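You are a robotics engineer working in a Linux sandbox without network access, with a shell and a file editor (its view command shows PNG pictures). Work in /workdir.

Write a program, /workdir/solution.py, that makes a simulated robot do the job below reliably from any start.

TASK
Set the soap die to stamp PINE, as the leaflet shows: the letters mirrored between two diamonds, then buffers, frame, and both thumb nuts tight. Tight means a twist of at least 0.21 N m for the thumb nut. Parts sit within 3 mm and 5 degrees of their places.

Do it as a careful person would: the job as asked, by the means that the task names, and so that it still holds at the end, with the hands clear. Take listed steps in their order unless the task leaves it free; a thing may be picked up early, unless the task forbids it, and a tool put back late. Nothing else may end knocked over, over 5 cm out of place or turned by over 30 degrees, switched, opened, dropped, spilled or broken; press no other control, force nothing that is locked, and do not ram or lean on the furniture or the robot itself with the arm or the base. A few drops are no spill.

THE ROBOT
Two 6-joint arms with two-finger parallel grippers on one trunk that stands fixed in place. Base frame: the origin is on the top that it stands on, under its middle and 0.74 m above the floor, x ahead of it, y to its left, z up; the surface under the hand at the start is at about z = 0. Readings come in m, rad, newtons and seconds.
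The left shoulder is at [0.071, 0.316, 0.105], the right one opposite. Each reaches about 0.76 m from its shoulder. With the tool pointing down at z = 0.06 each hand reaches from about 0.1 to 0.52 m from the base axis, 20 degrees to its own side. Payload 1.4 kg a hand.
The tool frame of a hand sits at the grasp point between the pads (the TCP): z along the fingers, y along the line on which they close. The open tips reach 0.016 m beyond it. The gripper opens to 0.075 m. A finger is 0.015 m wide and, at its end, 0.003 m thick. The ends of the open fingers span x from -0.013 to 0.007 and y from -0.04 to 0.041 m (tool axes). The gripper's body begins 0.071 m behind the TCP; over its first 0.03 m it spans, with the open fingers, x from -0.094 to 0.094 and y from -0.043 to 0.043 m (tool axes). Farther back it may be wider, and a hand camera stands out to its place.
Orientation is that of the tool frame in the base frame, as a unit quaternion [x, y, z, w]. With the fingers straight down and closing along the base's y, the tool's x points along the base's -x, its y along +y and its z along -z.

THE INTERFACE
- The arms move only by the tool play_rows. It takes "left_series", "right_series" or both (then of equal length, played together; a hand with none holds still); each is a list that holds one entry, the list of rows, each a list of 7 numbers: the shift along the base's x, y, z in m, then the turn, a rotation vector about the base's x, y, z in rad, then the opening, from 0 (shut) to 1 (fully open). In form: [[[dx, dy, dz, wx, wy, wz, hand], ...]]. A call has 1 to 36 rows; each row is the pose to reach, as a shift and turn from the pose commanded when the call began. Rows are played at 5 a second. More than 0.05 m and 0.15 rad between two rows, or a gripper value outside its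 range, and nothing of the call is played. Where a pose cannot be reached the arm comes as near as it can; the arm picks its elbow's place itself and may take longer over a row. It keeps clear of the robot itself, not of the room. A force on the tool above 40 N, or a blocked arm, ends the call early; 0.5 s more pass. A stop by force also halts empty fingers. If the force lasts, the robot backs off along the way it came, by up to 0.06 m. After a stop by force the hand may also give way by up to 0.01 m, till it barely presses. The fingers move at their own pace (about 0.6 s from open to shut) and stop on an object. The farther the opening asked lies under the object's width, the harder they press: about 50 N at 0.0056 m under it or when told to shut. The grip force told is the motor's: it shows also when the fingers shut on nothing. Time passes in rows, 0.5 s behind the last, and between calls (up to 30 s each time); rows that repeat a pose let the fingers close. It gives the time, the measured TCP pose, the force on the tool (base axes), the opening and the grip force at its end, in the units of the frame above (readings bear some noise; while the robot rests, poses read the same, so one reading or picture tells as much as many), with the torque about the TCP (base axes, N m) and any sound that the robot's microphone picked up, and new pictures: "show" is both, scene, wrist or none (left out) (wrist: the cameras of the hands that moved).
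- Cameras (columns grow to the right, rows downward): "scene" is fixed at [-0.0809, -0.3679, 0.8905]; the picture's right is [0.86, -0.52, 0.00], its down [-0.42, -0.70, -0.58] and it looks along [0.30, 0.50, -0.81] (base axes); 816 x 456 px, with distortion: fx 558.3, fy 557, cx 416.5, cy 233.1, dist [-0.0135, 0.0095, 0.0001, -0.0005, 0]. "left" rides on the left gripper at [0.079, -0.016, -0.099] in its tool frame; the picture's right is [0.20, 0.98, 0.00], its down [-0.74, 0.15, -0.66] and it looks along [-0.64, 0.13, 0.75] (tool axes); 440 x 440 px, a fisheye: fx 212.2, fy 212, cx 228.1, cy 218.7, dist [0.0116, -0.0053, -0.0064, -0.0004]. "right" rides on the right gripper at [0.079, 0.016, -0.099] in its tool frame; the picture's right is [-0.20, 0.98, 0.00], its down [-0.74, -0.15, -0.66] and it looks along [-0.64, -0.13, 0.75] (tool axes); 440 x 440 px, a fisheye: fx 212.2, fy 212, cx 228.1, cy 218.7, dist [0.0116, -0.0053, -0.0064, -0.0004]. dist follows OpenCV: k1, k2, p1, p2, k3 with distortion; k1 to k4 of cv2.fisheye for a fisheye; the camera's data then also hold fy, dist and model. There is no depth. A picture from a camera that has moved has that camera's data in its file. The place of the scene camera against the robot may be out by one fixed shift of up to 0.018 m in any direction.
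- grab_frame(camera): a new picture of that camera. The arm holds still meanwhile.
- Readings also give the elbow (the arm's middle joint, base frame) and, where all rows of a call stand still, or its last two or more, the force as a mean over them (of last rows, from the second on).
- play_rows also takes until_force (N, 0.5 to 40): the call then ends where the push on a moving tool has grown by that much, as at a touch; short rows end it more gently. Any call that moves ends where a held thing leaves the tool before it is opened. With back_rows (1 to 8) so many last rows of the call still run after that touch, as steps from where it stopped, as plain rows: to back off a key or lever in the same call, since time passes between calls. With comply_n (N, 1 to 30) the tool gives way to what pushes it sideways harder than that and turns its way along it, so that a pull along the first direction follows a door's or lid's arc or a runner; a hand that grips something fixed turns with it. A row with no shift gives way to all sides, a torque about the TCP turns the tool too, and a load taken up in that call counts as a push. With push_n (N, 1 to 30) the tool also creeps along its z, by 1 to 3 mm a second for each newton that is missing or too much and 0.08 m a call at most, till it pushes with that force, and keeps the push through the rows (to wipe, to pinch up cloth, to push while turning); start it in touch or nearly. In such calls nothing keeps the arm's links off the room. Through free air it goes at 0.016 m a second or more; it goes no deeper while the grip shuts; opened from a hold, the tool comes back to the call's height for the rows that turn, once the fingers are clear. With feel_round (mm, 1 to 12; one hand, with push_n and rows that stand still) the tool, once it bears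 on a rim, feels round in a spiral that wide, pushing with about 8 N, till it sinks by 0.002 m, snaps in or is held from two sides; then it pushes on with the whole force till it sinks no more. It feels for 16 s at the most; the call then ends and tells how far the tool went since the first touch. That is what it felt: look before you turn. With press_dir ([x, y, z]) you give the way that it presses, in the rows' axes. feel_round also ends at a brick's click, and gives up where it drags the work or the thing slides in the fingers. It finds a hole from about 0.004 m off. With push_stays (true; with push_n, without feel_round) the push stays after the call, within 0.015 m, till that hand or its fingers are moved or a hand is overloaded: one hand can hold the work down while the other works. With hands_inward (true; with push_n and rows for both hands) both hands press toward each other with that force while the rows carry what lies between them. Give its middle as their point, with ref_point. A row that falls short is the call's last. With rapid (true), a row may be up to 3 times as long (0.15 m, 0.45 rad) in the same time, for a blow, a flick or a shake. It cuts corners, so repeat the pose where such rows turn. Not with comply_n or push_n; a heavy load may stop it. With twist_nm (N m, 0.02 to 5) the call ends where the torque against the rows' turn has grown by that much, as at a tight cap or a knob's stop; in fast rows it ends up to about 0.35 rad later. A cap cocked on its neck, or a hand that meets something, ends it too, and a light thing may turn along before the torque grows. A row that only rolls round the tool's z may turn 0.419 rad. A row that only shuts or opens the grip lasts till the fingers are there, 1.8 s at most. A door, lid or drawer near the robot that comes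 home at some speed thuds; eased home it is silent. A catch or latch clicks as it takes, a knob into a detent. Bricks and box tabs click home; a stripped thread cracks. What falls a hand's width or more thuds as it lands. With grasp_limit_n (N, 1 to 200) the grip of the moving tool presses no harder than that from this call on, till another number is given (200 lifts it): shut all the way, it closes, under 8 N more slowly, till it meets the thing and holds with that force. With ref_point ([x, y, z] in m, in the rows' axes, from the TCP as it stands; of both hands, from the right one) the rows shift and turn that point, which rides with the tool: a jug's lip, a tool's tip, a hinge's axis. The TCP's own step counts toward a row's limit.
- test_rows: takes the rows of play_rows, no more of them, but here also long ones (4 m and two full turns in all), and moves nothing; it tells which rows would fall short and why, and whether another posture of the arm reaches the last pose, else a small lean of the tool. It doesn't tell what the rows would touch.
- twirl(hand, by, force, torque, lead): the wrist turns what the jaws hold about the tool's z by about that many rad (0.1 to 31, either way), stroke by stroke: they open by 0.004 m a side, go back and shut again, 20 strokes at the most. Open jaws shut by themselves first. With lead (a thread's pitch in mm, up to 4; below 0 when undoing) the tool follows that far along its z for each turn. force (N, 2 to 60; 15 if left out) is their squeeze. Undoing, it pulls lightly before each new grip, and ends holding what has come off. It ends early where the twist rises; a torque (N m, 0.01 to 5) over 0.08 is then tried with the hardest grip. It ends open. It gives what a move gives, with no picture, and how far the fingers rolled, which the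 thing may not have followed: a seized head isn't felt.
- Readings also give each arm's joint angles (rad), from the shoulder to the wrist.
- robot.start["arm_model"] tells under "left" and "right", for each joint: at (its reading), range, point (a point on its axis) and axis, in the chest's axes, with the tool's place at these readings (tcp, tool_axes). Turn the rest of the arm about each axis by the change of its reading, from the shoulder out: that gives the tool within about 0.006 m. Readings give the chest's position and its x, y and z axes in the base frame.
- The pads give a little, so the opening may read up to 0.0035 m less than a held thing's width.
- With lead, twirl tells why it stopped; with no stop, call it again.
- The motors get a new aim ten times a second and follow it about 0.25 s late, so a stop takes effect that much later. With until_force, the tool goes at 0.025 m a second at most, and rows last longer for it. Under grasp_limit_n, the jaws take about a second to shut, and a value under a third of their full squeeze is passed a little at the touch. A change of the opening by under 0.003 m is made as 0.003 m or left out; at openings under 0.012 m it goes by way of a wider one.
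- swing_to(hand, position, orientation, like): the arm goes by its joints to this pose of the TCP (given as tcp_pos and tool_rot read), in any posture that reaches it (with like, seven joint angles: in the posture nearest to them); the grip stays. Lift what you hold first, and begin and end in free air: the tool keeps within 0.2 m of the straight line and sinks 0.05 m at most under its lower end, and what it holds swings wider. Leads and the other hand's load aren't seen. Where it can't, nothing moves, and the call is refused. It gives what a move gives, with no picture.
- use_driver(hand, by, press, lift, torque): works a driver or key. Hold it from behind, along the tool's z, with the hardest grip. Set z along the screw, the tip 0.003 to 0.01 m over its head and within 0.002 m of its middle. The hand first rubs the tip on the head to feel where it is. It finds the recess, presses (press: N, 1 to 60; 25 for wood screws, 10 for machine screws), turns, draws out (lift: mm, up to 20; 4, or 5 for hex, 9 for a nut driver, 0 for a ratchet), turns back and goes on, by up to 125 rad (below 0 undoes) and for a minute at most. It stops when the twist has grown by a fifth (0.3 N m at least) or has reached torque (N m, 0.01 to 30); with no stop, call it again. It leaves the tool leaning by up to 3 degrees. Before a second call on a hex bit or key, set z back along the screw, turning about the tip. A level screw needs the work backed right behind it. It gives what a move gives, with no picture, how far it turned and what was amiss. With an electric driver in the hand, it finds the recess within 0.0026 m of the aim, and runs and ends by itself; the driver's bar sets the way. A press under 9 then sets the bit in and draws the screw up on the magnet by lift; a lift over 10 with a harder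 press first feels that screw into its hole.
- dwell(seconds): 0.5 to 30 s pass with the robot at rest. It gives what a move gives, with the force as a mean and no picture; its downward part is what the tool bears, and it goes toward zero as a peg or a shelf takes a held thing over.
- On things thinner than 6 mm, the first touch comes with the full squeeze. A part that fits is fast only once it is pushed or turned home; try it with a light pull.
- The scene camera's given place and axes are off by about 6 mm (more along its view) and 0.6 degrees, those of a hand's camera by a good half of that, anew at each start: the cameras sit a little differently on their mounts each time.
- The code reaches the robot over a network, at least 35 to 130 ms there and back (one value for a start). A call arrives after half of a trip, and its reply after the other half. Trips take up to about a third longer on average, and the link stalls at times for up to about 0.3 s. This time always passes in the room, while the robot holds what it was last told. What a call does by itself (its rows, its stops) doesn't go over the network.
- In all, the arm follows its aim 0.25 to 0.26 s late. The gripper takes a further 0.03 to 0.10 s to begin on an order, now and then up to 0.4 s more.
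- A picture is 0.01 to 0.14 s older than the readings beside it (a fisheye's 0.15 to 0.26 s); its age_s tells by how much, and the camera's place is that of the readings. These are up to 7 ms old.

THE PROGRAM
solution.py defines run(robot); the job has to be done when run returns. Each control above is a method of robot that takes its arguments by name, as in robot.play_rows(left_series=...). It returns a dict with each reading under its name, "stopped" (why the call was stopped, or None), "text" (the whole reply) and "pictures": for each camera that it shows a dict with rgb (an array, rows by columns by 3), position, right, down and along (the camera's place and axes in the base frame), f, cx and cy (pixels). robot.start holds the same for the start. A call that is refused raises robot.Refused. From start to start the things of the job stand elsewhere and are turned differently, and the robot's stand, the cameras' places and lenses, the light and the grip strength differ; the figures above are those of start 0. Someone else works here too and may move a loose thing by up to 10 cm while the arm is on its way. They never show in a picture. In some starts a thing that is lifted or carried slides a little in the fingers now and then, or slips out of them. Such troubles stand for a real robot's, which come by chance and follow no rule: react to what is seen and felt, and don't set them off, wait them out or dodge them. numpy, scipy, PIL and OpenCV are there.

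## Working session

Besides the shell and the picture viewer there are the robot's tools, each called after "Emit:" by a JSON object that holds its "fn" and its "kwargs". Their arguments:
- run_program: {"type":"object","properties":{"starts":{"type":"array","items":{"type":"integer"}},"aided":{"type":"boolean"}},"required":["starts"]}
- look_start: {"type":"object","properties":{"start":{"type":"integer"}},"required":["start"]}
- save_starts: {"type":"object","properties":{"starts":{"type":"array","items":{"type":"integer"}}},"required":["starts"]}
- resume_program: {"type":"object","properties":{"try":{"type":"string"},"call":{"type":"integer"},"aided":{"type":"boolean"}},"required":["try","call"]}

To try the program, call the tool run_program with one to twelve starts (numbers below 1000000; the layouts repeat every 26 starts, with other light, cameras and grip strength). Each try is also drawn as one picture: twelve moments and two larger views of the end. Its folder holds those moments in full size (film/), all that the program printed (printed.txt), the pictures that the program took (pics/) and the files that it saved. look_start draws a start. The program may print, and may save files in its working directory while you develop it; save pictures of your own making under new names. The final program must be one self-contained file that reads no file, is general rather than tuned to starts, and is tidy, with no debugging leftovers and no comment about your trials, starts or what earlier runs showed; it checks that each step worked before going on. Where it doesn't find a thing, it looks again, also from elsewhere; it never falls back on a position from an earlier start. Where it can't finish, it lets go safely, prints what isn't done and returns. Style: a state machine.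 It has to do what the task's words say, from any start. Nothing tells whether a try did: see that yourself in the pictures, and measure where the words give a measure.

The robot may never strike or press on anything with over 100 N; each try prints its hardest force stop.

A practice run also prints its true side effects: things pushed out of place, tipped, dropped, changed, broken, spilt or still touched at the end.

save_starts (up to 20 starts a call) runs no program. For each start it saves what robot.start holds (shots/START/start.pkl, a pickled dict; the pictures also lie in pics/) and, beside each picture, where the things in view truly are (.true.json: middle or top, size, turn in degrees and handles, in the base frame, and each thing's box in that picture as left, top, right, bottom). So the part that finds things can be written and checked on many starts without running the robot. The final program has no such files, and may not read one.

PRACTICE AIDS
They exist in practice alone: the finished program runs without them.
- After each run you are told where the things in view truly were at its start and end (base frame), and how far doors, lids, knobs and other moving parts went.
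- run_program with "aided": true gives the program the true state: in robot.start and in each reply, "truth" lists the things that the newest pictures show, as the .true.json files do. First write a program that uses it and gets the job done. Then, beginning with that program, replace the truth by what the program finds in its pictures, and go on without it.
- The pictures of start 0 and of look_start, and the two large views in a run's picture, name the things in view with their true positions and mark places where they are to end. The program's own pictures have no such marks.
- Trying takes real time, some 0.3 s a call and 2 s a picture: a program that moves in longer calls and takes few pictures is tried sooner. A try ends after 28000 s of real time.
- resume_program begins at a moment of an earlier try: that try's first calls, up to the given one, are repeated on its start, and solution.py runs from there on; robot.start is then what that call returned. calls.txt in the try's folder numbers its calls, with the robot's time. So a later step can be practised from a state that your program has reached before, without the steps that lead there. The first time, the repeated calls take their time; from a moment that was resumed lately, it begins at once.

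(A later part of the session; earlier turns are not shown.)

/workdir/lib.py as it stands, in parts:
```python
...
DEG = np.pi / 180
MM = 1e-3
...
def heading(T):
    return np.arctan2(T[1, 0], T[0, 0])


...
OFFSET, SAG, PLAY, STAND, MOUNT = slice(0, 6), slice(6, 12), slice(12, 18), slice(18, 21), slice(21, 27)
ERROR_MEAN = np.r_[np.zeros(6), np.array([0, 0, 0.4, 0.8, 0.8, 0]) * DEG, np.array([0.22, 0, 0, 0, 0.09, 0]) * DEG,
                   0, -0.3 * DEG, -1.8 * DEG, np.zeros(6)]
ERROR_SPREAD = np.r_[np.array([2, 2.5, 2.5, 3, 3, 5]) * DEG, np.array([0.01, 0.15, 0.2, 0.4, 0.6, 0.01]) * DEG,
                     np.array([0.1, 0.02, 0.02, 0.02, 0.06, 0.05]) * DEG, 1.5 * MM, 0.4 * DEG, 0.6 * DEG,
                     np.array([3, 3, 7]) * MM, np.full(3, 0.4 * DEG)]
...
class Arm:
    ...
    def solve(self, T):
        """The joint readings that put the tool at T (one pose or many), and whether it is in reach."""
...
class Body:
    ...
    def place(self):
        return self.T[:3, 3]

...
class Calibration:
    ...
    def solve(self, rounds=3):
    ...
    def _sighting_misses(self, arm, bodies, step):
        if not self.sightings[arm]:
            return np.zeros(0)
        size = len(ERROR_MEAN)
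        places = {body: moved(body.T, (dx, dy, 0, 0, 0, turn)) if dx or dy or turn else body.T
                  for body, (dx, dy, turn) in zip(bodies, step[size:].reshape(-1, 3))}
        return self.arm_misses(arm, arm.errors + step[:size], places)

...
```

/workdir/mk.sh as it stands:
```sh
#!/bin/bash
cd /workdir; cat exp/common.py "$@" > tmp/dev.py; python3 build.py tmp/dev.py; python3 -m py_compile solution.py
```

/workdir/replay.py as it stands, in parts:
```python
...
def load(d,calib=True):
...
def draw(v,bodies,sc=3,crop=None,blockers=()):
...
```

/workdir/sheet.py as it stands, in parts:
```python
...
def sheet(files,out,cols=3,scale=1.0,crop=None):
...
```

Emit:
{"fn": "run_program", "kwargs": {"starts": [4,8,10,14,18,19,23,1], "aided": true}}

```text
start 4: the program crashed; ended at 95 s after 58 calls; force stops 0; side effects: none; picture: runs/010_start4/film.png
truly, at the start (base frame, m): letter n type block middle [0.19, 0.527, 0.019], turned -95.0 degrees; diamond type block middle [0.182, 0.472, 0.019], turned -100.0 degrees; letter p type block middle [0.175, 0.416, 0.019], turned 80.0 degrees; letter e type block middle [0.244, 0.463, 0.019], turned -102.0 degrees; letter i type block middle [0.236, 0.408, 0.019], turned -97.0 degrees; diamond type block middle [0.298, 0.4, 0.019], turned -94.0 degrees; die frame middle [0.415, -0.173, 0.017], turned -125.0 degrees; rubber buffer middle [0.123, -0.017, 0.014], turned -111.0 degrees; rubber buffer middle [0.147, -0.076, 0.014], turned -86.0 degrees; thumb nut middle [0.151, -0.131, 0.016], turned -86.0 degrees; thumb nut middle [0.153, -0.221, 0.012], turned 15.0 degrees; letter l type block middle [0.251, 0.519, 0.019], turned -96.0 degrees; type tray middle [0.244, 0.463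, 0.006], turned -98.0 degrees; frame rest middle [0.415, -0.173, 0.007], turned -125.0 degrees; letter t type block middle [0.313, 0.511, 0.019], turned 83.0 degrees; letter h type block middle [0.305, 0.455, 0.019], turned -101.0 degrees
truly, at the end (base frame, m): letter n type block middle [0.19, 0.527, 0.019], turned -95.0 degrees; diamond type block middle [0.182, 0.472, 0.019], turned -100.0 degrees; letter p type block middle [0.175, 0.416, 0.019], turned 80.0 degrees; letter e type block middle [0.244, 0.463, 0.019], turned -102.0 degrees; letter i type block middle [0.236, 0.408, 0.019], turned -97.0 degrees; diamond type block middle [0.298, 0.4, 0.019], turned -94.0 degrees; die frame middle [0.415, -0.173, 0.017], turned -125.0 degrees; rubber buffer middle [0.123, -0.017, 0.014], turned -111.0 degrees; rubber buffer middle [0.147, -0.076, 0.014], turned -86.0 degrees; thumb nut middle [0.151, -0.131, 0.016], turned -86.0 degrees; thumb nut middle [0.153, -0.221, 0.012], turned 15.0 degrees; peg board middle [0.149, -0.104, 0.008], turned -86.0 degrees; letter h type block middle [0.305, 0.455, 0.019], turned -101.0 degrees; type tray middle [0.244, 0.463, 0.006], turned -98.0 degrees; letter l type block middle [0.251, 0.519, 0.019], turned -96.0 degrees; letter t type block middle [0.313, 0.511, 0.019], turned 83.0 degrees
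Traceback (most recent call last):
  File "solution.py", line 815, in run
    park(rig,a)
    ~~~~^^^^^^^
  File "solution.py", line 788, in park
    def park(rig,a): rig.follow({a:route(a,a.solve(polar_pose(a,0,.18,.16))[0])})
                     ~~~~~~~~~~^^^^^^^^^^^^^^^^^^^^^^^^^^^^^^^^^^^^^^^^^^^^^^^^^^
  File "solution.py", line 763, in follow
    w=f0(*a,**k); rec.log[-1][3]['ways']={x.side:y for x,y in w.items()}; return w
  File "solution.py", line 688, in follow
    self.play({arm: rows for arm, (rows, _) in planned.items()}, **options)
    ~~~~~~~~~^^^^^^^^^^^^^^^^^^^^^^^^^^^^^^^^^^^^^^^^^^^^^^^^^^^^^^^^^^^^^^
  File "solution.py", line 665, in play
    self.take(self.robot.play_rows(show='none', **series, **options))
              ~~~~~~~~~~~~~~~~~~~~^^^^^^^^^^^^^^^^^^^^^^^^^^^^^^^^^^
  File "solution.py", line 756, in f
    r=getattr(s.robot,name)(**k)
Refused: row 1 steps farther than a row can; nothing moved

start 8: the program ran to its end; ended at 85 s after 48 calls; force stops 0; side effects: none; picture: runs/010_start8/film.png
truly, at the start (base frame, m): letter n type block middle [0.18, 0.033, 0.019], turned -78.0 degrees; diamond type block middle [0.189, -0.022, 0.019], turned -83.0 degrees; letter p type block middle [0.197, -0.078, 0.019], turned 97.0 degrees; letter e type block middle [0.25, -0.013, 0.019], turned -85.0 degrees; letter i type block middle [0.259, -0.068, 0.019], turned -80.0 degrees; diamond type block middle [0.32, -0.059, 0.019], turned -77.0 degrees; die frame middle [0.393, -0.58, 0.017], turned -54.0 degrees; rubber buffer middle [0.066, -0.491, 0.011], turned 80.0 degrees; rubber buffer middle [0.115, -0.566, 0.014], turned -68.0 degrees; thumb nut middle [0.136, -0.618, 0.016], turned -68.0 degrees; thumb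 nut middle [0.156, -0.69, 0.016], turned 28.0 degrees; soap die leaflet middle [0.522, -0.183, 0.133], turned -94.0 degrees; tall cup middle [0.62, 0.25, 0.048], turned -90.0 degrees; letter t type block middle [0.303, 0.052, 0.019], turned 100.0 degrees; frame rest middle [0.393, -0.58, 0.007], turned -54.0 degrees; letter l type block middle [0.242, 0.043, 0.019], turned -79.0 degrees
truly, at the end (base frame, m): letter n type block middle [0.18, 0.033, 0.019], turned -78.0 degrees; diamond type block middle [0.189, -0.022, 0.019], turned -83.0 degrees; letter p type block middle [0.197, -0.078, 0.019], turned 97.0 degrees; letter e type block middle [0.25, -0.013, 0.019], turned -85.0 degrees; letter i type block middle [0.259, -0.068, 0.019], turned -80.0 degrees; diamond type block middle [0.32, -0.059, 0.019], turned -77.0 degrees; die frame middle [0.393, -0.58, 0.017], turned -54.0 degrees; rubber buffer middle [0.066, -0.491, 0.011], turned 80.0 degrees; rubber buffer middle [0.115, -0.566, 0.014], turned -68.0 degrees; thumb nut middle [0.136, -0.618, 0.016], turned -68.0 degrees; thumb nut middle [0.156, -0.69, 0.016], turned 28.0 degrees; letter t type block middle [0.303, 0.052, 0.019], turned 100.0 degrees; letter l type block middle [0.242, 0.043, 0.019], turned -79.0 degrees; letter h type block middle [0.311, -0.003, 0.019], turned -84.0 degrees; type tray middle [0.25, -0.013, 0.006], turned -81.0 degrees; frame rest middle [0.393, -0.58, 0.007], turned -54.0 degrees

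start 10: the program ran to its end; ended at 97 s after 58 calls; force stops 0; side effects: none; picture: runs/010_start10/film.png
truly, at the start (base frame, m): letter n type block middle [0.25, 0.449, 0.019], turned -64.0 degrees; diamond type block middle [0.272, 0.398, 0.019], turned -69.0 degrees; letter p type block middle [0.294, 0.346, 0.019], turned 111.0 degrees; letter e type block middle [0.329, 0.422, 0.019], turned -71.0 degrees; letter i type block middle [0.351, 0.371, 0.019], turned -66.0 degrees; diamond type block middle [0.408, 0.395, 0.019], turned -63.0 degrees; die frame middle [0.416, -0.043, 0.017], turned -95.0 degrees; rubber buffer middle [0.298, -0.054, 0.014], turned -126.0 degrees; rubber buffer middle [0.266, -0.125, 0.014], turned -177.0 degrees; thumb nut middle [0.219, -0.18, 0.016], turned -164.0 degrees; thumb nut middle [0.402, -0.24, 0.008], turned -97.0 degrees; letter h type block middle [0.386, 0.447, 0.019], turned -70.0 degrees; type tray middle [0.329, 0.422, 0.006], turned -67.0 degrees; letter l type block middle [0.307, 0.474, 0.019], turned -65.0 degrees; letter t type block middle [0.364, 0.498, 0.019], turned 114.0 degrees; peg board middle [0.248, -0.122, 0.008], turned -126.0 degrees
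truly, at the end (base frame, m): letter n type block middle [0.25, 0.449, 0.019], turned -64.0 degrees; diamond type block middle [0.272, 0.398, 0.019], turned -69.0 degrees; letter p type block middle [0.294, 0.346, 0.019], turned 111.0 degrees; letter e type block middle [0.329, 0.422, 0.019], turned -71.0 degrees; letter i type block middle [0.351, 0.371, 0.019], turned -66.0 degrees; diamond type block middle [0.408, 0.395, 0.019], turned -63.0 degrees; die frame middle [0.416, -0.043, 0.017], turned -95.0 degrees; rubber buffer middle [0.298, -0.054, 0.014], turned -126.0 degrees; rubber buffer middle [0.266, -0.125, 0.014], turned -177.0 degrees; thumb nut middle [0.219, -0.18, 0.016], turned -164.0 degrees; thumb nut middle [0.402, -0.24, 0.008], turned -97.0 degrees; type tray middle [0.329, 0.422, 0.006], turned -67.0 degrees; peg board middle [0.248, -0.122, 0.008], turned -126.0 degrees; letter l type block middle [0.307, 0.474, 0.019], turned -65.0 degrees; letter h type block middle [0.386, 0.447, 0.019], turned -70.0 degrees; letter t type block middle [0.364, 0.498, 0.019], turned 114.0 degrees

start 14: the program crashed; ended at 53 s after 32 calls; force stops 0; side effects: none; picture: runs/010_start14/film.png
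truly, at the start (base frame, m): letter n type block middle [0.119, 0.074, 0.019], turned -25.0 degrees; diamond type block middle [0.168, 0.047, 0.019], turned -30.0 degrees; letter p type block middle [0.218, 0.021, 0.019], turned 150.0 degrees; letter e type block middle [0.198, 0.102, 0.019], turned -32.0 degrees; letter i type block middle [0.247, 0.076, 0.019], turned -27.0 degrees; diamond type block middle [0.276, 0.13, 0.019], turned -24.0 degrees; die frame middle [0.636, -0.33, 0.017], turned -51.0 degrees; rubber buffer middle [0.37, -0.349, 0.014], turned 46.0 degrees; rubber buffer middle [0.421, -0.354, 0.014], turned -58.0 degrees; thumb nut middle [0.491, -0.382, 0.016], turned -12.0 degrees; thumb nut middle [0.546, -0.393, 0.016], turned -12.0 degrees; peg board middle [0.463, -0.376, 0.008], turned -12.0 degrees; letter h type block middle [0.227, 0.157, 0.019], turned -31.0 degrees; letter t type block middle [0.177, 0.183, 0.019], turned 153.0 degrees; frame rest middle [0.636, -0.33, 0.007], turned -51.0 degrees; tall cup middle [0.226, 0.509, 0.048], turned -45.0 degrees
truly, at the end (base frame, m): letter n type block middle [0.119, 0.074, 0.019], turned -25.0 degrees; diamond type block middle [0.168, 0.047, 0.019], turned -30.0 degrees; letter p type block middle [0.218, 0.021, 0.019], turned 150.0 degrees; letter e type block middle [0.198, 0.102, 0.019], turned -32.0 degrees; letter i type block middle [0.247, 0.076, 0.019], turned -27.0 degrees; diamond type block middle [0.276, 0.13, 0.019], turned -24.0 degrees; die frame middle [0.636, -0.33, 0.017], turned -51.0 degrees; rubber buffer middle [0.37, -0.349, 0.014], turned 46.0 degrees; rubber buffer middle [0.421, -0.354, 0.014], turned -58.0 degrees; thumb nut middle [0.491, -0.382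, 0.016], turned -12.0 degrees; thumb nut middle [0.546, -0.393, 0.016], turned -12.0 degrees; letter t type block middle [0.177, 0.183, 0.019], turned 153.0 degrees; letter h type block middle [0.227, 0.157, 0.019], turned -31.0 degrees; letter l type block middle [0.148, 0.128, 0.019], turned -26.0 degrees; tall cup middle [0.226, 0.509, 0.048], turned -45.0 degrees; type tray middle [0.198, 0.102, 0.006], turned -28.0 degrees
Traceback (most recent call last):
  File "solution.py", line 805, in run
    if main or mine: sweep(rig,look,a,B[DIE].place if main else np.mean([t['centre'] for t in mine],0))
                     ~~~~~^^^^^^^^^^^^^^^^^^^^^^^^^^^^^^^^^^^^^^^^^^^^^^^^^^^^^^^^^^^^^^^^^^^^^^^^^^^^^
  File "solution.py", line 793, in sweep
    if ok: rig.follow({a:route(a,q)}); look(a)
           ~~~~~~~~~~^^^^^^^^^^^^^^^^
  File "solution.py", line 763, in follow
    w=f0(*a,**k); rec.log[-1][3]['ways']={x.side:y for x,y in w.items()}; return w
  File "solution.py", line 688, in follow
    self.play({arm: rows for arm, (rows, _) in planned.items()}, **options)
    ~~~~~~~~~^^^^^^^^^^^^^^^^^^^^^^^^^^^^^^^^^^^^^^^^^^^^^^^^^^^^^^^^^^^^^^
  File "solution.py", line 665, in play
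    self.take(self.robot.play_rows(show='none', **series, **options))
              ~~~~~~~~~~~~~~~~~~~~^^^^^^^^^^^^^^^^^^^^^^^^^^^^^^^^^^
  File "solution.py", line 756, in f
    r=getattr(s.robot,name)(**k)
Refused: row 2 steps farther than a row can; nothing moved

start 18: the program ran to its end; ended at 113 s after 59 calls; force stops 0; side effects: none; picture: runs/010_start18/film.png
truly, at the start (base frame, m): letter n type block middle [0.321, 0.22, 0.019], turned -85.0 degrees; diamond type block middle [0.323, 0.164, 0.019], turned -90.0 degrees; letter p type block middle [0.324, 0.108, 0.019], turned 90.0 degrees; letter e type block middle [0.385, 0.166, 0.019], turned -92.0 degrees; letter i type block middle [0.386, 0.11, 0.019], turned -87.0 degrees; diamond type block middle [0.448, 0.111, 0.019], turned -84.0 degrees; die frame middle [0.307, -0.511, 0.017], turned -81.0 degrees; rubber buffer middle [0.162, -0.376, 0.014], turned -10.0 degrees; rubber buffer middle [0.167, -0.457, 0.014], turned -75.0 degrees; thumb nut middle [0.181, -0.511, 0.016], turned -75.0 degrees; thumb nut middle [0.208, -0.595, 0.012], turned 90.0 degrees; letter l type block middle [0.383, 0.221, 0.019], turned -86.0 degrees; letter t type block middle [0.445, 0.223, 0.019], turned 93.0 degrees; letter h type block middle [0.446, 0.167, 0.019], turned -91.0 degrees; type tray middle [0.385, 0.166, 0.006], turned -88.0 degrees; frame rest middle [0.307, -0.511, 0.007], turned -81.0 degrees
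truly, at the end (base frame, m): letter n type block middle [0.321, 0.22, 0.019], turned -85.0 degrees; diamond type block middle [0.323, 0.164, 0.019], turned -90.0 degrees; letter p type block middle [0.324, 0.108, 0.019], turned 90.0 degrees; letter e type block middle [0.385, 0.166, 0.019], turned -92.0 degrees; letter i type block middle [0.386, 0.11, 0.019], turned -87.0 degrees; diamond type block middle [0.448, 0.111, 0.019], turned -84.0 degrees; die frame middle [0.307, -0.511, 0.017], turned -81.0 degrees; rubber buffer middle [0.162, -0.376, 0.014], turned -10.0 degrees; rubber buffer middle [0.167, -0.457, 0.014], turned -75.0 degrees; thumb nut middle [0.181, -0.511, 0.016], turned -75.0 degrees; thumb nut middle [0.208, -0.595, 0.012], turned 90.0 degrees; letter l type block middle [0.383, 0.221, 0.019], turned -86.0 degrees; type tray middle [0.385, 0.166, 0.006], turned -88.0 degrees; peg board middle [0.174, -0.484, 0.008], turned -75.0 degrees; letter t type block middle [0.445, 0.223, 0.019], turned 93.0 degrees; frame rest middle [0.307, -0.511, 0.007], turned -81.0 degrees

start 19: the program crashed; ended at 101 s after 58 calls; force stops 0; side effects: none; picture: runs/010_start19/film.png
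truly, at the start (base frame, m): letter n type block middle [0.253, 0.598, 0.019], turned -58.0 degrees; diamond type block middle [0.28, 0.55, 0.019], turned -63.0 degrees; letter p type block middle [0.308, 0.501, 0.019], turned 117.0 degrees; letter e type block middle [0.334, 0.58, 0.019], turned -65.0 degrees; letter i type block middle [0.362, 0.531, 0.019], turned -60.0 degrees; diamond type block middle [0.416, 0.561, 0.019], turned -57.0 degrees; die frame middle [0.377, -0.039, 0.017], turned -96.0 degrees; rubber buffer middle [0.246, -0.001, 0.014], turned -112.0 degrees; rubber buffer middle [0.225, -0.053, 0.014], turned -112.0 degrees; thumb nut middle [0.204, -0.105, 0.016], turned -112.0 degrees; thumb nut middle [0.153, -0.184, 0.01], turned -14.0 degrees; letter l type block middle [0.307, 0.629, 0.019], turned -59.0 degrees; type tray middle [0.334, 0.58, 0.006], turned -61.0 degrees; letter t type block middle [0.361, 0.659, 0.019], turned 120.0 degrees; letter h type block middle [0.388, 0.61, 0.019], turned -64.0 degrees; herb soap bar middle [0.65, -0.27, 0.018], turned -82.0 degrees
truly, at the end (base frame, m): letter n type block middle [0.253, 0.598, 0.019], turned -58.0 degrees; diamond type block middle [0.28, 0.55, 0.019], turned -63.0 degrees; letter p type block middle [0.308, 0.501, 0.019], turned 117.0 degrees; letter e type block middle [0.334, 0.58, 0.019], turned -65.0 degrees; letter i type block middle [0.362, 0.531, 0.019], turned -60.0 degrees; diamond type block middle [0.416, 0.561, 0.019], turned -57.0 degrees; die frame middle [0.377, -0.039, 0.017], turned -96.0 degrees; rubber buffer middle [0.246, -0.001, 0.014], turned -112.0 degrees; rubber buffer middle [0.225, -0.053, 0.014], turned -112.0 degrees; thumb nut middle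 [0.204, -0.105, 0.016], turned -112.0 degrees; thumb nut middle [0.153, -0.184, 0.01], turned -14.0 degrees; peg board middle [0.214, -0.079, 0.008], turned -112.0 degrees; frame rest middle [0.377, -0.039, 0.007], turned -96.0 degrees; type tray middle [0.334, 0.58, 0.006], turned -61.0 degrees; letter l type block middle [0.307, 0.629, 0.019], turned -59.0 degrees; soap die leaflet middle [0.602, 0.179, 0.133], turned -105.0 degrees
Traceback (most recent call last):
  File "solution.py", line 815, in run
    park(rig,a)
    ~~~~^^^^^^^
  File "solution.py", line 788, in park
    def park(rig,a): rig.follow({a:route(a,a.solve(polar_pose(a,0,.18,.16))[0])})
                     ~~~~~~~~~~^^^^^^^^^^^^^^^^^^^^^^^^^^^^^^^^^^^^^^^^^^^^^^^^^^
  File "solution.py", line 763, in follow
    w=f0(*a,**k); rec.log[-1][3]['ways']={x.side:y for x,y in w.items()}; return w
  File "solution.py", line 688, in follow
    self.play({arm: rows for arm, (rows, _) in planned.items()}, **options)
    ~~~~~~~~~^^^^^^^^^^^^^^^^^^^^^^^^^^^^^^^^^^^^^^^^^^^^^^^^^^^^^^^^^^^^^^
  File "solution.py", line 665, in play
    self.take(self.robot.play_rows(show='none', **series, **options))
              ~~~~~~~~~~~~~~~~~~~~^^^^^^^^^^^^^^^^^^^^^^^^^^^^^^^^^^
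  File "solution.py", line 756, in f
    r=getattr(s.robot,name)(**k)
Refused: row 1 steps farther than a row can; nothing moved

start 23: the program crashed; ended at 83 s after 46 calls; force stops 0; side effects: none; picture: runs/010_start23/film.png
truly, at the start (base frame, m): letter n type block middle [0.239, 0.091, 0.019], turned -80.0 degrees; diamond type block middle [0.246, 0.036, 0.019], turned -85.0 degrees; letter p type block middle [0.253, -0.02, 0.019], turned 95.0 degrees; letter e type block middle [0.308, 0.044, 0.019], turned -87.0 degrees; letter i type block middle [0.315, -0.012, 0.019], turned -82.0 degrees; diamond type block middle [0.376, -0.004, 0.019], turned -79.0 degrees; die frame middle [0.327, -0.559, 0.017], turned -106.0 degrees; rubber buffer middle [0.156, -0.329, 0.01], turned 7.0 degrees; rubber buffer middle [0.185, -0.419, 0.014], turned -76.0 degrees; thumb nut middle [0.199, -0.473, 0.016], turned -76.0 degrees; thumb nut middle [0.212, -0.528, 0.016], turned -76.0 degrees; peg board middle [0.192, -0.446, 0.008], turned -76.0 degrees; frame rest middle [0.327, -0.559, 0.007], turned -106.0 degrees; letter t type block middle [0.362, 0.107, 0.019], turned 98.0 degrees; letter l type block middle [0.301, 0.099, 0.019], turned -81.0 degrees; letter h type block middle [0.369, 0.051, 0.019], turned -86.0 degrees
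truly, at the end (base frame, m): letter n type block middle [0.239, 0.091, 0.019], turned -80.0 degrees; diamond type block middle [0.246, 0.036, 0.019], turned -85.0 degrees; letter p type block middle [0.253, -0.02, 0.019], turned 95.0 degrees; letter e type block middle [0.308, 0.044, 0.019], turned -87.0 degrees; letter i type block middle [0.315, -0.012, 0.019], turned -82.0 degrees; diamond type block middle [0.376, -0.004, 0.019], turned -79.0 degrees; die frame middle [0.327, -0.559, 0.017], turned -106.0 degrees; rubber buffer middle [0.156, -0.329, 0.01], turned 7.0 degrees; rubber buffer middle [0.185, -0.419, 0.014], turned -76.0 degrees; thumb nut middle [0.199, -0.473, 0.016], turned -76.0 degrees; thumb nut middle [0.212, -0.528, 0.016], turned -76.0 degrees; peg board middle [0.192, -0.446, 0.008], turned -76.0 degrees; letter l type block middle [0.301, 0.099, 0.019], turned -81.0 degrees; letter t type block middle [0.362, 0.107, 0.019], turned 98.0 degrees; type tray middle [0.308, 0.044, 0.006], turned -83.0 degrees; frame rest middle [0.327, -0.559, 0.007], turned -106.0 degrees
Traceback (most recent call last):
  File "solution.py", line 814, in run
    rec.tag=('hover',t['name'],t['centre']); way=rig.follow({a:route(a,q)})[a]; rec.log[-1][3]['way']=way; look(a)
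                                                 ~~~~~~~~~~^^^^^^^^^^^^^^^^
  File "solution.py", line 763, in follow
    w=f0(*a,**k); rec.log[-1][3]['ways']={x.side:y for x,y in w.items()}; return w
  File "solution.py", line 688, in follow
    self.play({arm: rows for arm, (rows, _) in planned.items()}, **options)
    ~~~~~~~~~^^^^^^^^^^^^^^^^^^^^^^^^^^^^^^^^^^^^^^^^^^^^^^^^^^^^^^^^^^^^^^
  File "solution.py", line 665, in play
    self.take(self.robot.play_rows(show='none', **series, **options))
              ~~~~~~~~~~~~~~~~~~~~^^^^^^^^^^^^^^^^^^^^^^^^^^^^^^^^^^
  File "solution.py", line 756, in f
    r=getattr(s.robot,name)(**k)
Refused: row 1 steps farther than a row can; nothing moved

start 1: the program ran to its end; ended at 109 s after 58 calls; force stops 0; side effects: none; picture: runs/010_start1/film.png
truly, at the start (base frame, m): letter n type block middle [0.196, 0.075, 0.019], turned -99.0 degrees; diamond type block middle [0.185, 0.02, 0.019], turned -104.0 degrees; letter p type block middle [0.173, -0.035, 0.019], turned 76.0 degrees; letter e type block middle [0.246, 0.007, 0.019], turned -106.0 degrees; letter i type block middle [0.234, -0.048, 0.019], turned -101.0 degrees; diamond type block middle [0.295, -0.061, 0.019], turned -98.0 degrees; die frame middle [0.237, -0.646, 0.017], turned -100.0 degrees; rubber buffer middle [0.002, -0.502, 0.014], turned -65.0 degrees; rubber buffer middle [0.026, -0.553, 0.014], turned -65.0 degrees; thumb nut middle [0.05, -0.603, 0.016], turned -65.0 degrees; thumb nut middle [0.074, -0.654, 0.016], turned -65.0 degrees; soap die leaflet middle [0.474, -0.398, 0.133], turned -101.0 degrees; tall cup middle [0.57, 0.25, 0.048], turned -90.0 degrees; letter h type block middle [0.306, -0.006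, 0.019], turned -105.0 degrees; letter t type block middle [0.318, 0.049, 0.019], turned 79.0 degrees; type tray middle [0.246, 0.007, 0.006], turned -102.0 degrees
truly, at the end (base frame, m): letter n type block middle [0.196, 0.075, 0.019], turned -99.0 degrees; diamond type block middle [0.185, 0.02, 0.019], turned -104.0 degrees; letter p type block middle [0.173, -0.035, 0.019], turned 76.0 degrees; letter e type block middle [0.246, 0.007, 0.019], turned -106.0 degrees; letter i type block middle [0.234, -0.048, 0.019], turned -101.0 degrees; diamond type block middle [0.295, -0.061, 0.019], turned -98.0 degrees; die frame middle [0.237, -0.646, 0.017], turned -100.0 degrees; rubber buffer middle [0.002, -0.502, 0.014], turned -65.0 degrees; rubber buffer middle [0.026, -0.553, 0.014], turned -65.0 degrees; thumb nut middle [0.05, -0.603, 0.016], turned -65.0 degrees; thumb nut middle [0.074, -0.654, 0.016], turned -65.0 degrees; letter l type block middle [0.257, 0.062, 0.019], turned -100.0 degrees; soap die leaflet middle [0.489, -0.41, 0.133], turned -104.0 degrees; letter t type block middle [0.318, 0.049, 0.019], turned 79.0 degrees; type tray middle [0.246, 0.007, 0.006], turned -102.0 degrees; letter h type block middle [0.306, -0.006, 0.019], turned -105.0 degrees
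```

```bash
cd /workdir; ls runs/010_start1/film; cat > tmp/c4.py <<'E'
from replay import *; from sheet import sheet
L,A,V,cal,B=load('runs/010_start1')
print({s.name:(b.place*1e3).round(0).tolist()+[round(heading(b.T)/DEG)] for s,b in B.items()})
for i,l in enumerate(L):
    for t in l[2].get('truth') or []:
        if 'leaflet' in t['name']: print(i,l[3] and l[3]['tag'],t['centre'],t['yaw'],end='; ')
print([t for t in L[0][2]['truth'] if 'leaflet' in t['name']])
fs=sorted(glob.glob('runs/010_start1/film/*'))
sheet([fs[0],fs[1]]+[v.raw for v in V[:8] if v.arm.side=='right'],'tmp/s.png',3,.8)
E
./py tmp/c4.py
```

```text
00_0s.png
01_13s.png
02_19s.png
03_31s.png
04_39s.png
05_54s.png
06_60s.png
07_73s.png
08_80s.png
09_92s.png
10_98s.png
11_109s.png
{'tray': [251.0, 17.0, 6.0, -100], 'die': [235.0, -297.0, 10.0, -88]}
0 None [0.474, -0.398, 0.133] -101.0; 1 survey [0.474, -0.398, 0.133] -101.0; 2 survey [0.474, -0.398, 0.133] -101.0; 3 survey [0.474, -0.398, 0.133] -101.0; 4 survey [0.474, -0.398, 0.133] -101.0; 5 survey [0.474, -0.398, 0.133] -101.0; 6 survey [0.474, -0.398, 0.133] -101.0; 7 survey [0.474, -0.398, 0.133] -101.0; 8 survey [0.474, -0.398, 0.133] -101.0; 9 survey [0.474, -0.398, 0.133] -101.0; 10 cal [0.474, -0.398, 0.133] -101.0; 11 cal [0.474, -0.398, 0.133] -101.0; 12 cal [0.474, -0.398, 0.133] -101.0; 13 cal [0.474, -0.398, 0.133] -101.0; 14 cal [0.474, -0.398, 0.133] -101.0; 15 cal [0.474, -0.398, 0.133] -101.0; 16 cal [0.474, -0.398, 0.133] -101.0; 17 cal [0.474, -0.398, 0.133] -101.0; 18 cal [0.474, -0.398, 0.133] -101.0; 19 cal [0.474, -0.398, 0.133] -101.0; 20 cal [0.474, -0.398, 0.133] -101.0; 21 ('hover', 'diamond type block', [0.185, 0.02, 0.019]) [0.474, -0.398, 0.133] -101.0; 22 ('hover', 'diamond type block', [0.185, 0.02, 0.019]) [0.474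, -0.398, 0.133] -101.0; 23 ('hover', 'letter e type block', [0.246, 0.007, 0.019]) [0.474, -0.398, 0.133] -101.0; 24 ('hover', 'letter e type block', [0.246, 0.007, 0.019]) [0.474, -0.398, 0.133] -101.0; 25 ('hover', 'letter e type block', [0.246, 0.007, 0.019]) [0.474, -0.398, 0.133] -101.0; 26 cal [0.474, -0.398, 0.133] -101.0; 27 cal [0.474, -0.398, 0.133] -101.0; 28 cal [0.474, -0.398, 0.133] -101.0; 29 cal [0.474, -0.398, 0.133] -101.0; 30 cal [0.474, -0.398, 0.133] -101.0; 31 cal [0.474, -0.398, 0.133] -101.0; 32 cal [0.474, -0.398, 0.133] -101.0; 33 cal [0.474, -0.398, 0.133] -101.0; 34 cal [0.474, -0.398, 0.133] -101.0; 35 cal [0.474, -0.398, 0.133] -101.0; 58 ('hover', 'thumb nut', [0.074, -0.654, 0.016]) [0.489, -0.41, 0.133] -104.0; [{'name': 'soap die leaflet', 'centre': [0.474, -0.398, 0.133], 'size': [0.42, 0.193, 0.265], 'yaw': -101.0, 'tilt': 0, 'foot_top_z': [0.0, 0.265]}]
```

View /workdir/tmp/s.png

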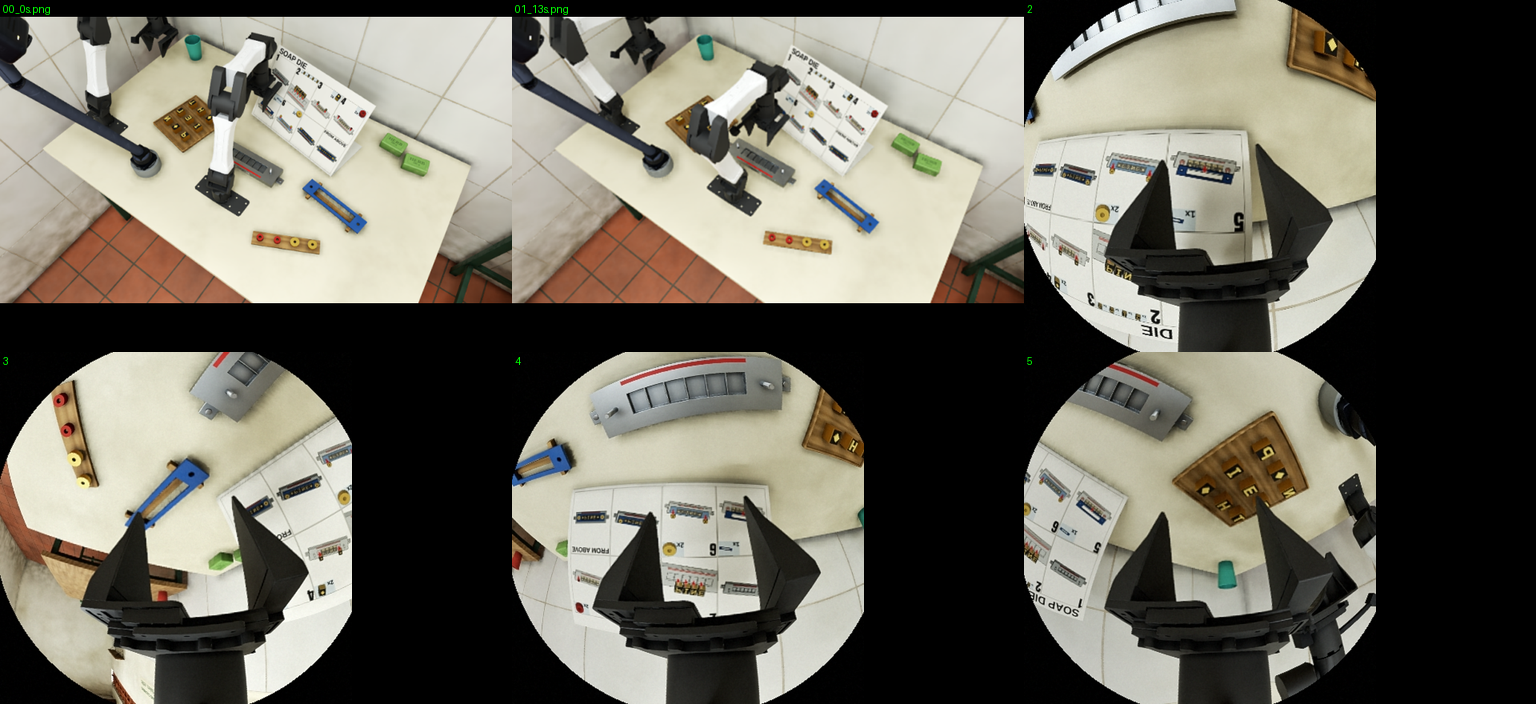

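```bash
cd /workdir
cat > tmp/c5.py <<'E'
from replay import *
R=[load(d) for d in sorted(glob.glob('runs/010_*'))]
import copy
def total(show=False):
    tot=[];E=[]
    for L,A,V,cal,B in R:
        cal.solve(3)
        for a in A.values():
            if len(cal.sightings[a])>8:
                m=cal._sighting_misses(a,list(B.values()),np.zeros(27+3*len(B))); tot.append(m); E.append(a.errors)
    m=np.vstack(tot); E=np.array(E); u=np.r_[np.full(18,DEG),MM,DEG,DEG,[MM]*3,[DEG]*3]; E=E/u
    print('  cost',round(np.log1p((m**2).mean(1)/6).sum()*36),len(m),'rms',np.sqrt((m**2).mean(0)),'play',E[:,PLAY].mean(0),E[:,PLAY].std(0))
    if show: print('  mean',E.mean(0),'\n  sd',E.std(0))
import lib
lib.ERROR_SPREAD[PLAY]=.15*DEG; lib.ERROR_MEAN[PLAY]=0
for name in ('none',.001,.002,.004,.008,'way'):
    for L,A,V,cal,B in R:
        for v in V:
            if name=='none': v.play=np.zeros(6)
            elif name=='way': v.play=-((v.x or {}).get('ways',{}).get(v.arm.side,np.zeros(6)))
            else: v.play=np.tanh((v.q-v.command)/name)
    print(name); total(name=='way')
E
./py tmp/c5.py
```

```text
none
  cost 3092 255 rms [ 2.08  2.21  2.76  3.59  3.43 38.43] play [0. 0. 0. 0. 0. 0.] [0. 0. 0. 0. 0. 0.]
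0.001
  cost 2932 255 rms [ 1.9   2.12  2.29  3.56  3.35 38.48] play [ 0.02 -0.   -0.04 -0.   -0.03 -0.  ] [0.08 0.1  0.06 0.07 0.03 0.07]
0.002
  cost 2928 255 rms [ 1.9   2.08  2.23  3.56  3.35 38.49] play [ 0.03 -0.   -0.04 -0.   -0.02  0.  ] [0.09 0.11 0.07 0.08 0.03 0.06]
0.004
  cost 2941 255 rms [ 1.93  2.09  2.35  3.57  3.35 38.49] play [ 0.04 -0.   -0.05  0.   -0.03  0.01] [0.11 0.11 0.09 0.09 0.04 0.06]
0.008
  cost 2969 255 rms [ 2.01  2.13  2.58  3.57  3.35 38.49] play [ 0.06  0.   -0.05  0.01 -0.03  0.01] [0.12 0.1  0.08 0.09 0.04 0.06]
way
  cost 2964 255 rms [ 2.1   2.13  2.74  3.55  3.4  38.48] play [ 0.07  0.03 -0.02 -0.04  0.   -0.01] [0.05 0.08 0.03 0.05 0.04 0.05]
  mean [ 0.03  0.7  -0.97 -0.43 -0.03 -1.92  0.    0.05  0.25  0.7   0.77 -0.    0.07  0.03 -0.02 -0.04  0.   -0.01 -1.29 -0.01 -1.26  0.08  0.41 -0.24 -0.2   0.13 -0.14] 
  sd [1.41 0.96 0.62 2.27 1.29 1.26 0.   0.05 0.08 0.15 0.26 0.   0.05 0.08 0.03 0.05 0.04 0.05 1.36 0.31 0.44 2.39 1.76 3.72 0.2  0.19 0.23]
```

```bash
cd /workdir; cat > tmp/c6.py <<'E'
from replay import *
for d in sorted(glob.glob('runs/010_*')):
    L,A,V,cal,B=load(d); print(d[9:],{s.name:(b.place[:2]*1e3).round(0).tolist()+[round(heading(b.T)/DEG)] for s,b in B.items()})
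    for a in A.values():
        m=cal._sighting_misses(a,list(B.values()),np.zeros(27+3*len(B))); n=np.array([s[1].shape.name for s in cal.sightings[a]]); e=np.sqrt((m**2).mean(1))
        print('   ',a.side,{str(k):e[n==k].round(1).tolist() for k in set(n)})
E
./py tmp/c6.py
```

```text
start1 {'tray': [251.0, 17.0, -100], 'die': [235.0, -297.0, -88]}
    left {'tray': [1.6, 2.4, 1.1, 1.0, 0.8, 0.5, 0.5, 0.5, 0.6], 'die': [1.9, 4.3, 3.6, 1.4]}
    right {'tray': [0.6, 0.9, 1.1], 'die': [0.8, 1.1, 0.5, 1.1, 0.6, 1.8, 7.5, 3.9, 9.2]}
start10 {'tray': [337.0, 419.0, 112], 'die': [322.0, 146.0, -91], 'frame': [414.0, -51.0, 84]}
    left {'tray': [0.8, 0.6, 0.7, 1.6, 0.7, 0.8, 0.7, 0.8], 'frame': [0.8, 0.7, 0.4, 0.6, 0.7, 0.5], 'die': [0.7, 0.8, 0.7, 0.2, 0.7, 0.5, 0.7, 0.3]}
    right {'frame': [0.6, 0.8, 0.7, 0.7, 0.5, 1.6, 2.4, 2.5, 0.8, 1.3, 0.9, 1.3, 0.8], 'die': [0.5, 0.9, 0.5, 4.6, 1.2, 0.8]}
start14 {'die': [378.0, -126.0, -45], 'frame': [641.0, -322.0, 128], 'tray': [206.0, 104.0, 152]}
    left {'tray': [1.6, 1.2, 0.8, 0.7, 1.1, 0.4, 0.5, 0.5, 0.8, 0.9, 1.7], 'die': [1.3, 0.6, 0.7, 0.8, 0.9]}
    right {'tray': [0.9], 'frame': [1.3, 1.6, 2.1, 3.1], 'die': [0.7, 1.4, 0.9, 0.7]}
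start18 {'tray': [380.0, 160.0, 90], 'frame': [282.0, -519.0, 97], 'die': [306.0, -156.0, -92]}
    left {'tray': [0.7, 1.3, 0.8, 1.1, 1.0, 2.0, 0.6, 0.8, 0.6, 0.9, 0.6, 1.3, 0.5], 'frame': [2.2], 'die': [2.4, 0.7]}
    right {'tray': [0.7, 0.6, 1.2], 'frame': [1.1, 1.2, 1.6, 1.4, 2.1, 0.6, 0.9, 1.1, 3.4, 0.6, 0.8, 0.5, 1.8], 'die': [0.7, 0.9, 0.6, 0.6, 0.9, 1.0, 5.4]}
start19 {'die': [316.0, 262.0, -88], 'tray': [318.0, 594.0, 121], 'frame': [384.0, -27.0, 86]}
    left {'tray': [1.4, 1.1, 0.9, 0.8, 0.6, 0.6], 'frame': [0.7, 0.7, 1.0, 0.8], 'die': [0.6, 0.8, 0.6, 0.7, 0.8, 0.7, 0.8, 0.5, 1.9, 0.5, 0.6]}
    right {'tray': [0.4], 'frame': [0.8, 1.0, 0.6, 1.7, 1.0, 1.0, 0.7, 1.4, 1.7, 3.3, 0.3, 0.7, 1.6], 'die': [0.4, 3.1, 0.5]}
start23 {'die': [329.0, -246.0, -89], 'frame': [342.0, -558.0, 75], 'tray': [311.0, 49.0, 98]}
    left {'tray': [1.0, 1.0, 0.6, 0.6, 0.5, 0.4, 0.8, 0.3, 1.0], 'die': [0.9, 0.3]}
    right {'tray': [2.0, 1.2, 1.0], 'frame': [0.6, 1.0, 1.0, 1.3, 1.3, 0.6, 0.9], 'die': [1.0, 0.7, 0.7, 1.1, 0.6, 0.6, 0.6, 2.9, 0.3, 0.4]}
start4 {'tray': [238.0, 470.0, -97], 'frame': [412.0, -172.0, 55], 'die': [316.0, 155.0, -90]}
    left {'tray': [0.6, 0.7, 185.7, 0.9, 0.3, 0.4, 0.7, 0.6], 'frame': [1.5, 0.6], 'die': [1.2, 1.1, 0.6, 0.4, 1.0, 0.5, 0.5, 0.6]}
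    right {'tray': [1.0, 4.1], 'frame': [0.6, 1.2, 1.0, 0.6, 2.7, 0.8, 1.4, 1.2], 'die': [0.3, 0.5, 1.2, 0.6]}
start8 {'frame': [387.0, -579.0, 126], 'tray': [265.0, 6.0, -172], 'die': [262.0, -296.0, -90]}
    left {'tray': [0.7, 164.3]}
    right {'tray': [5.3, 170.2, 5.3, 5.9, 11.7, 6.4], 'frame': [2.0, 1.2, 1.4, 1.1, 2.9, 1.2, 1.7, 0.6], 'die': [1.0, 1.1, 0.8, 1.2, 1.5, 2.3, 2.1, 2.3, 1.3, 1.1]}
```

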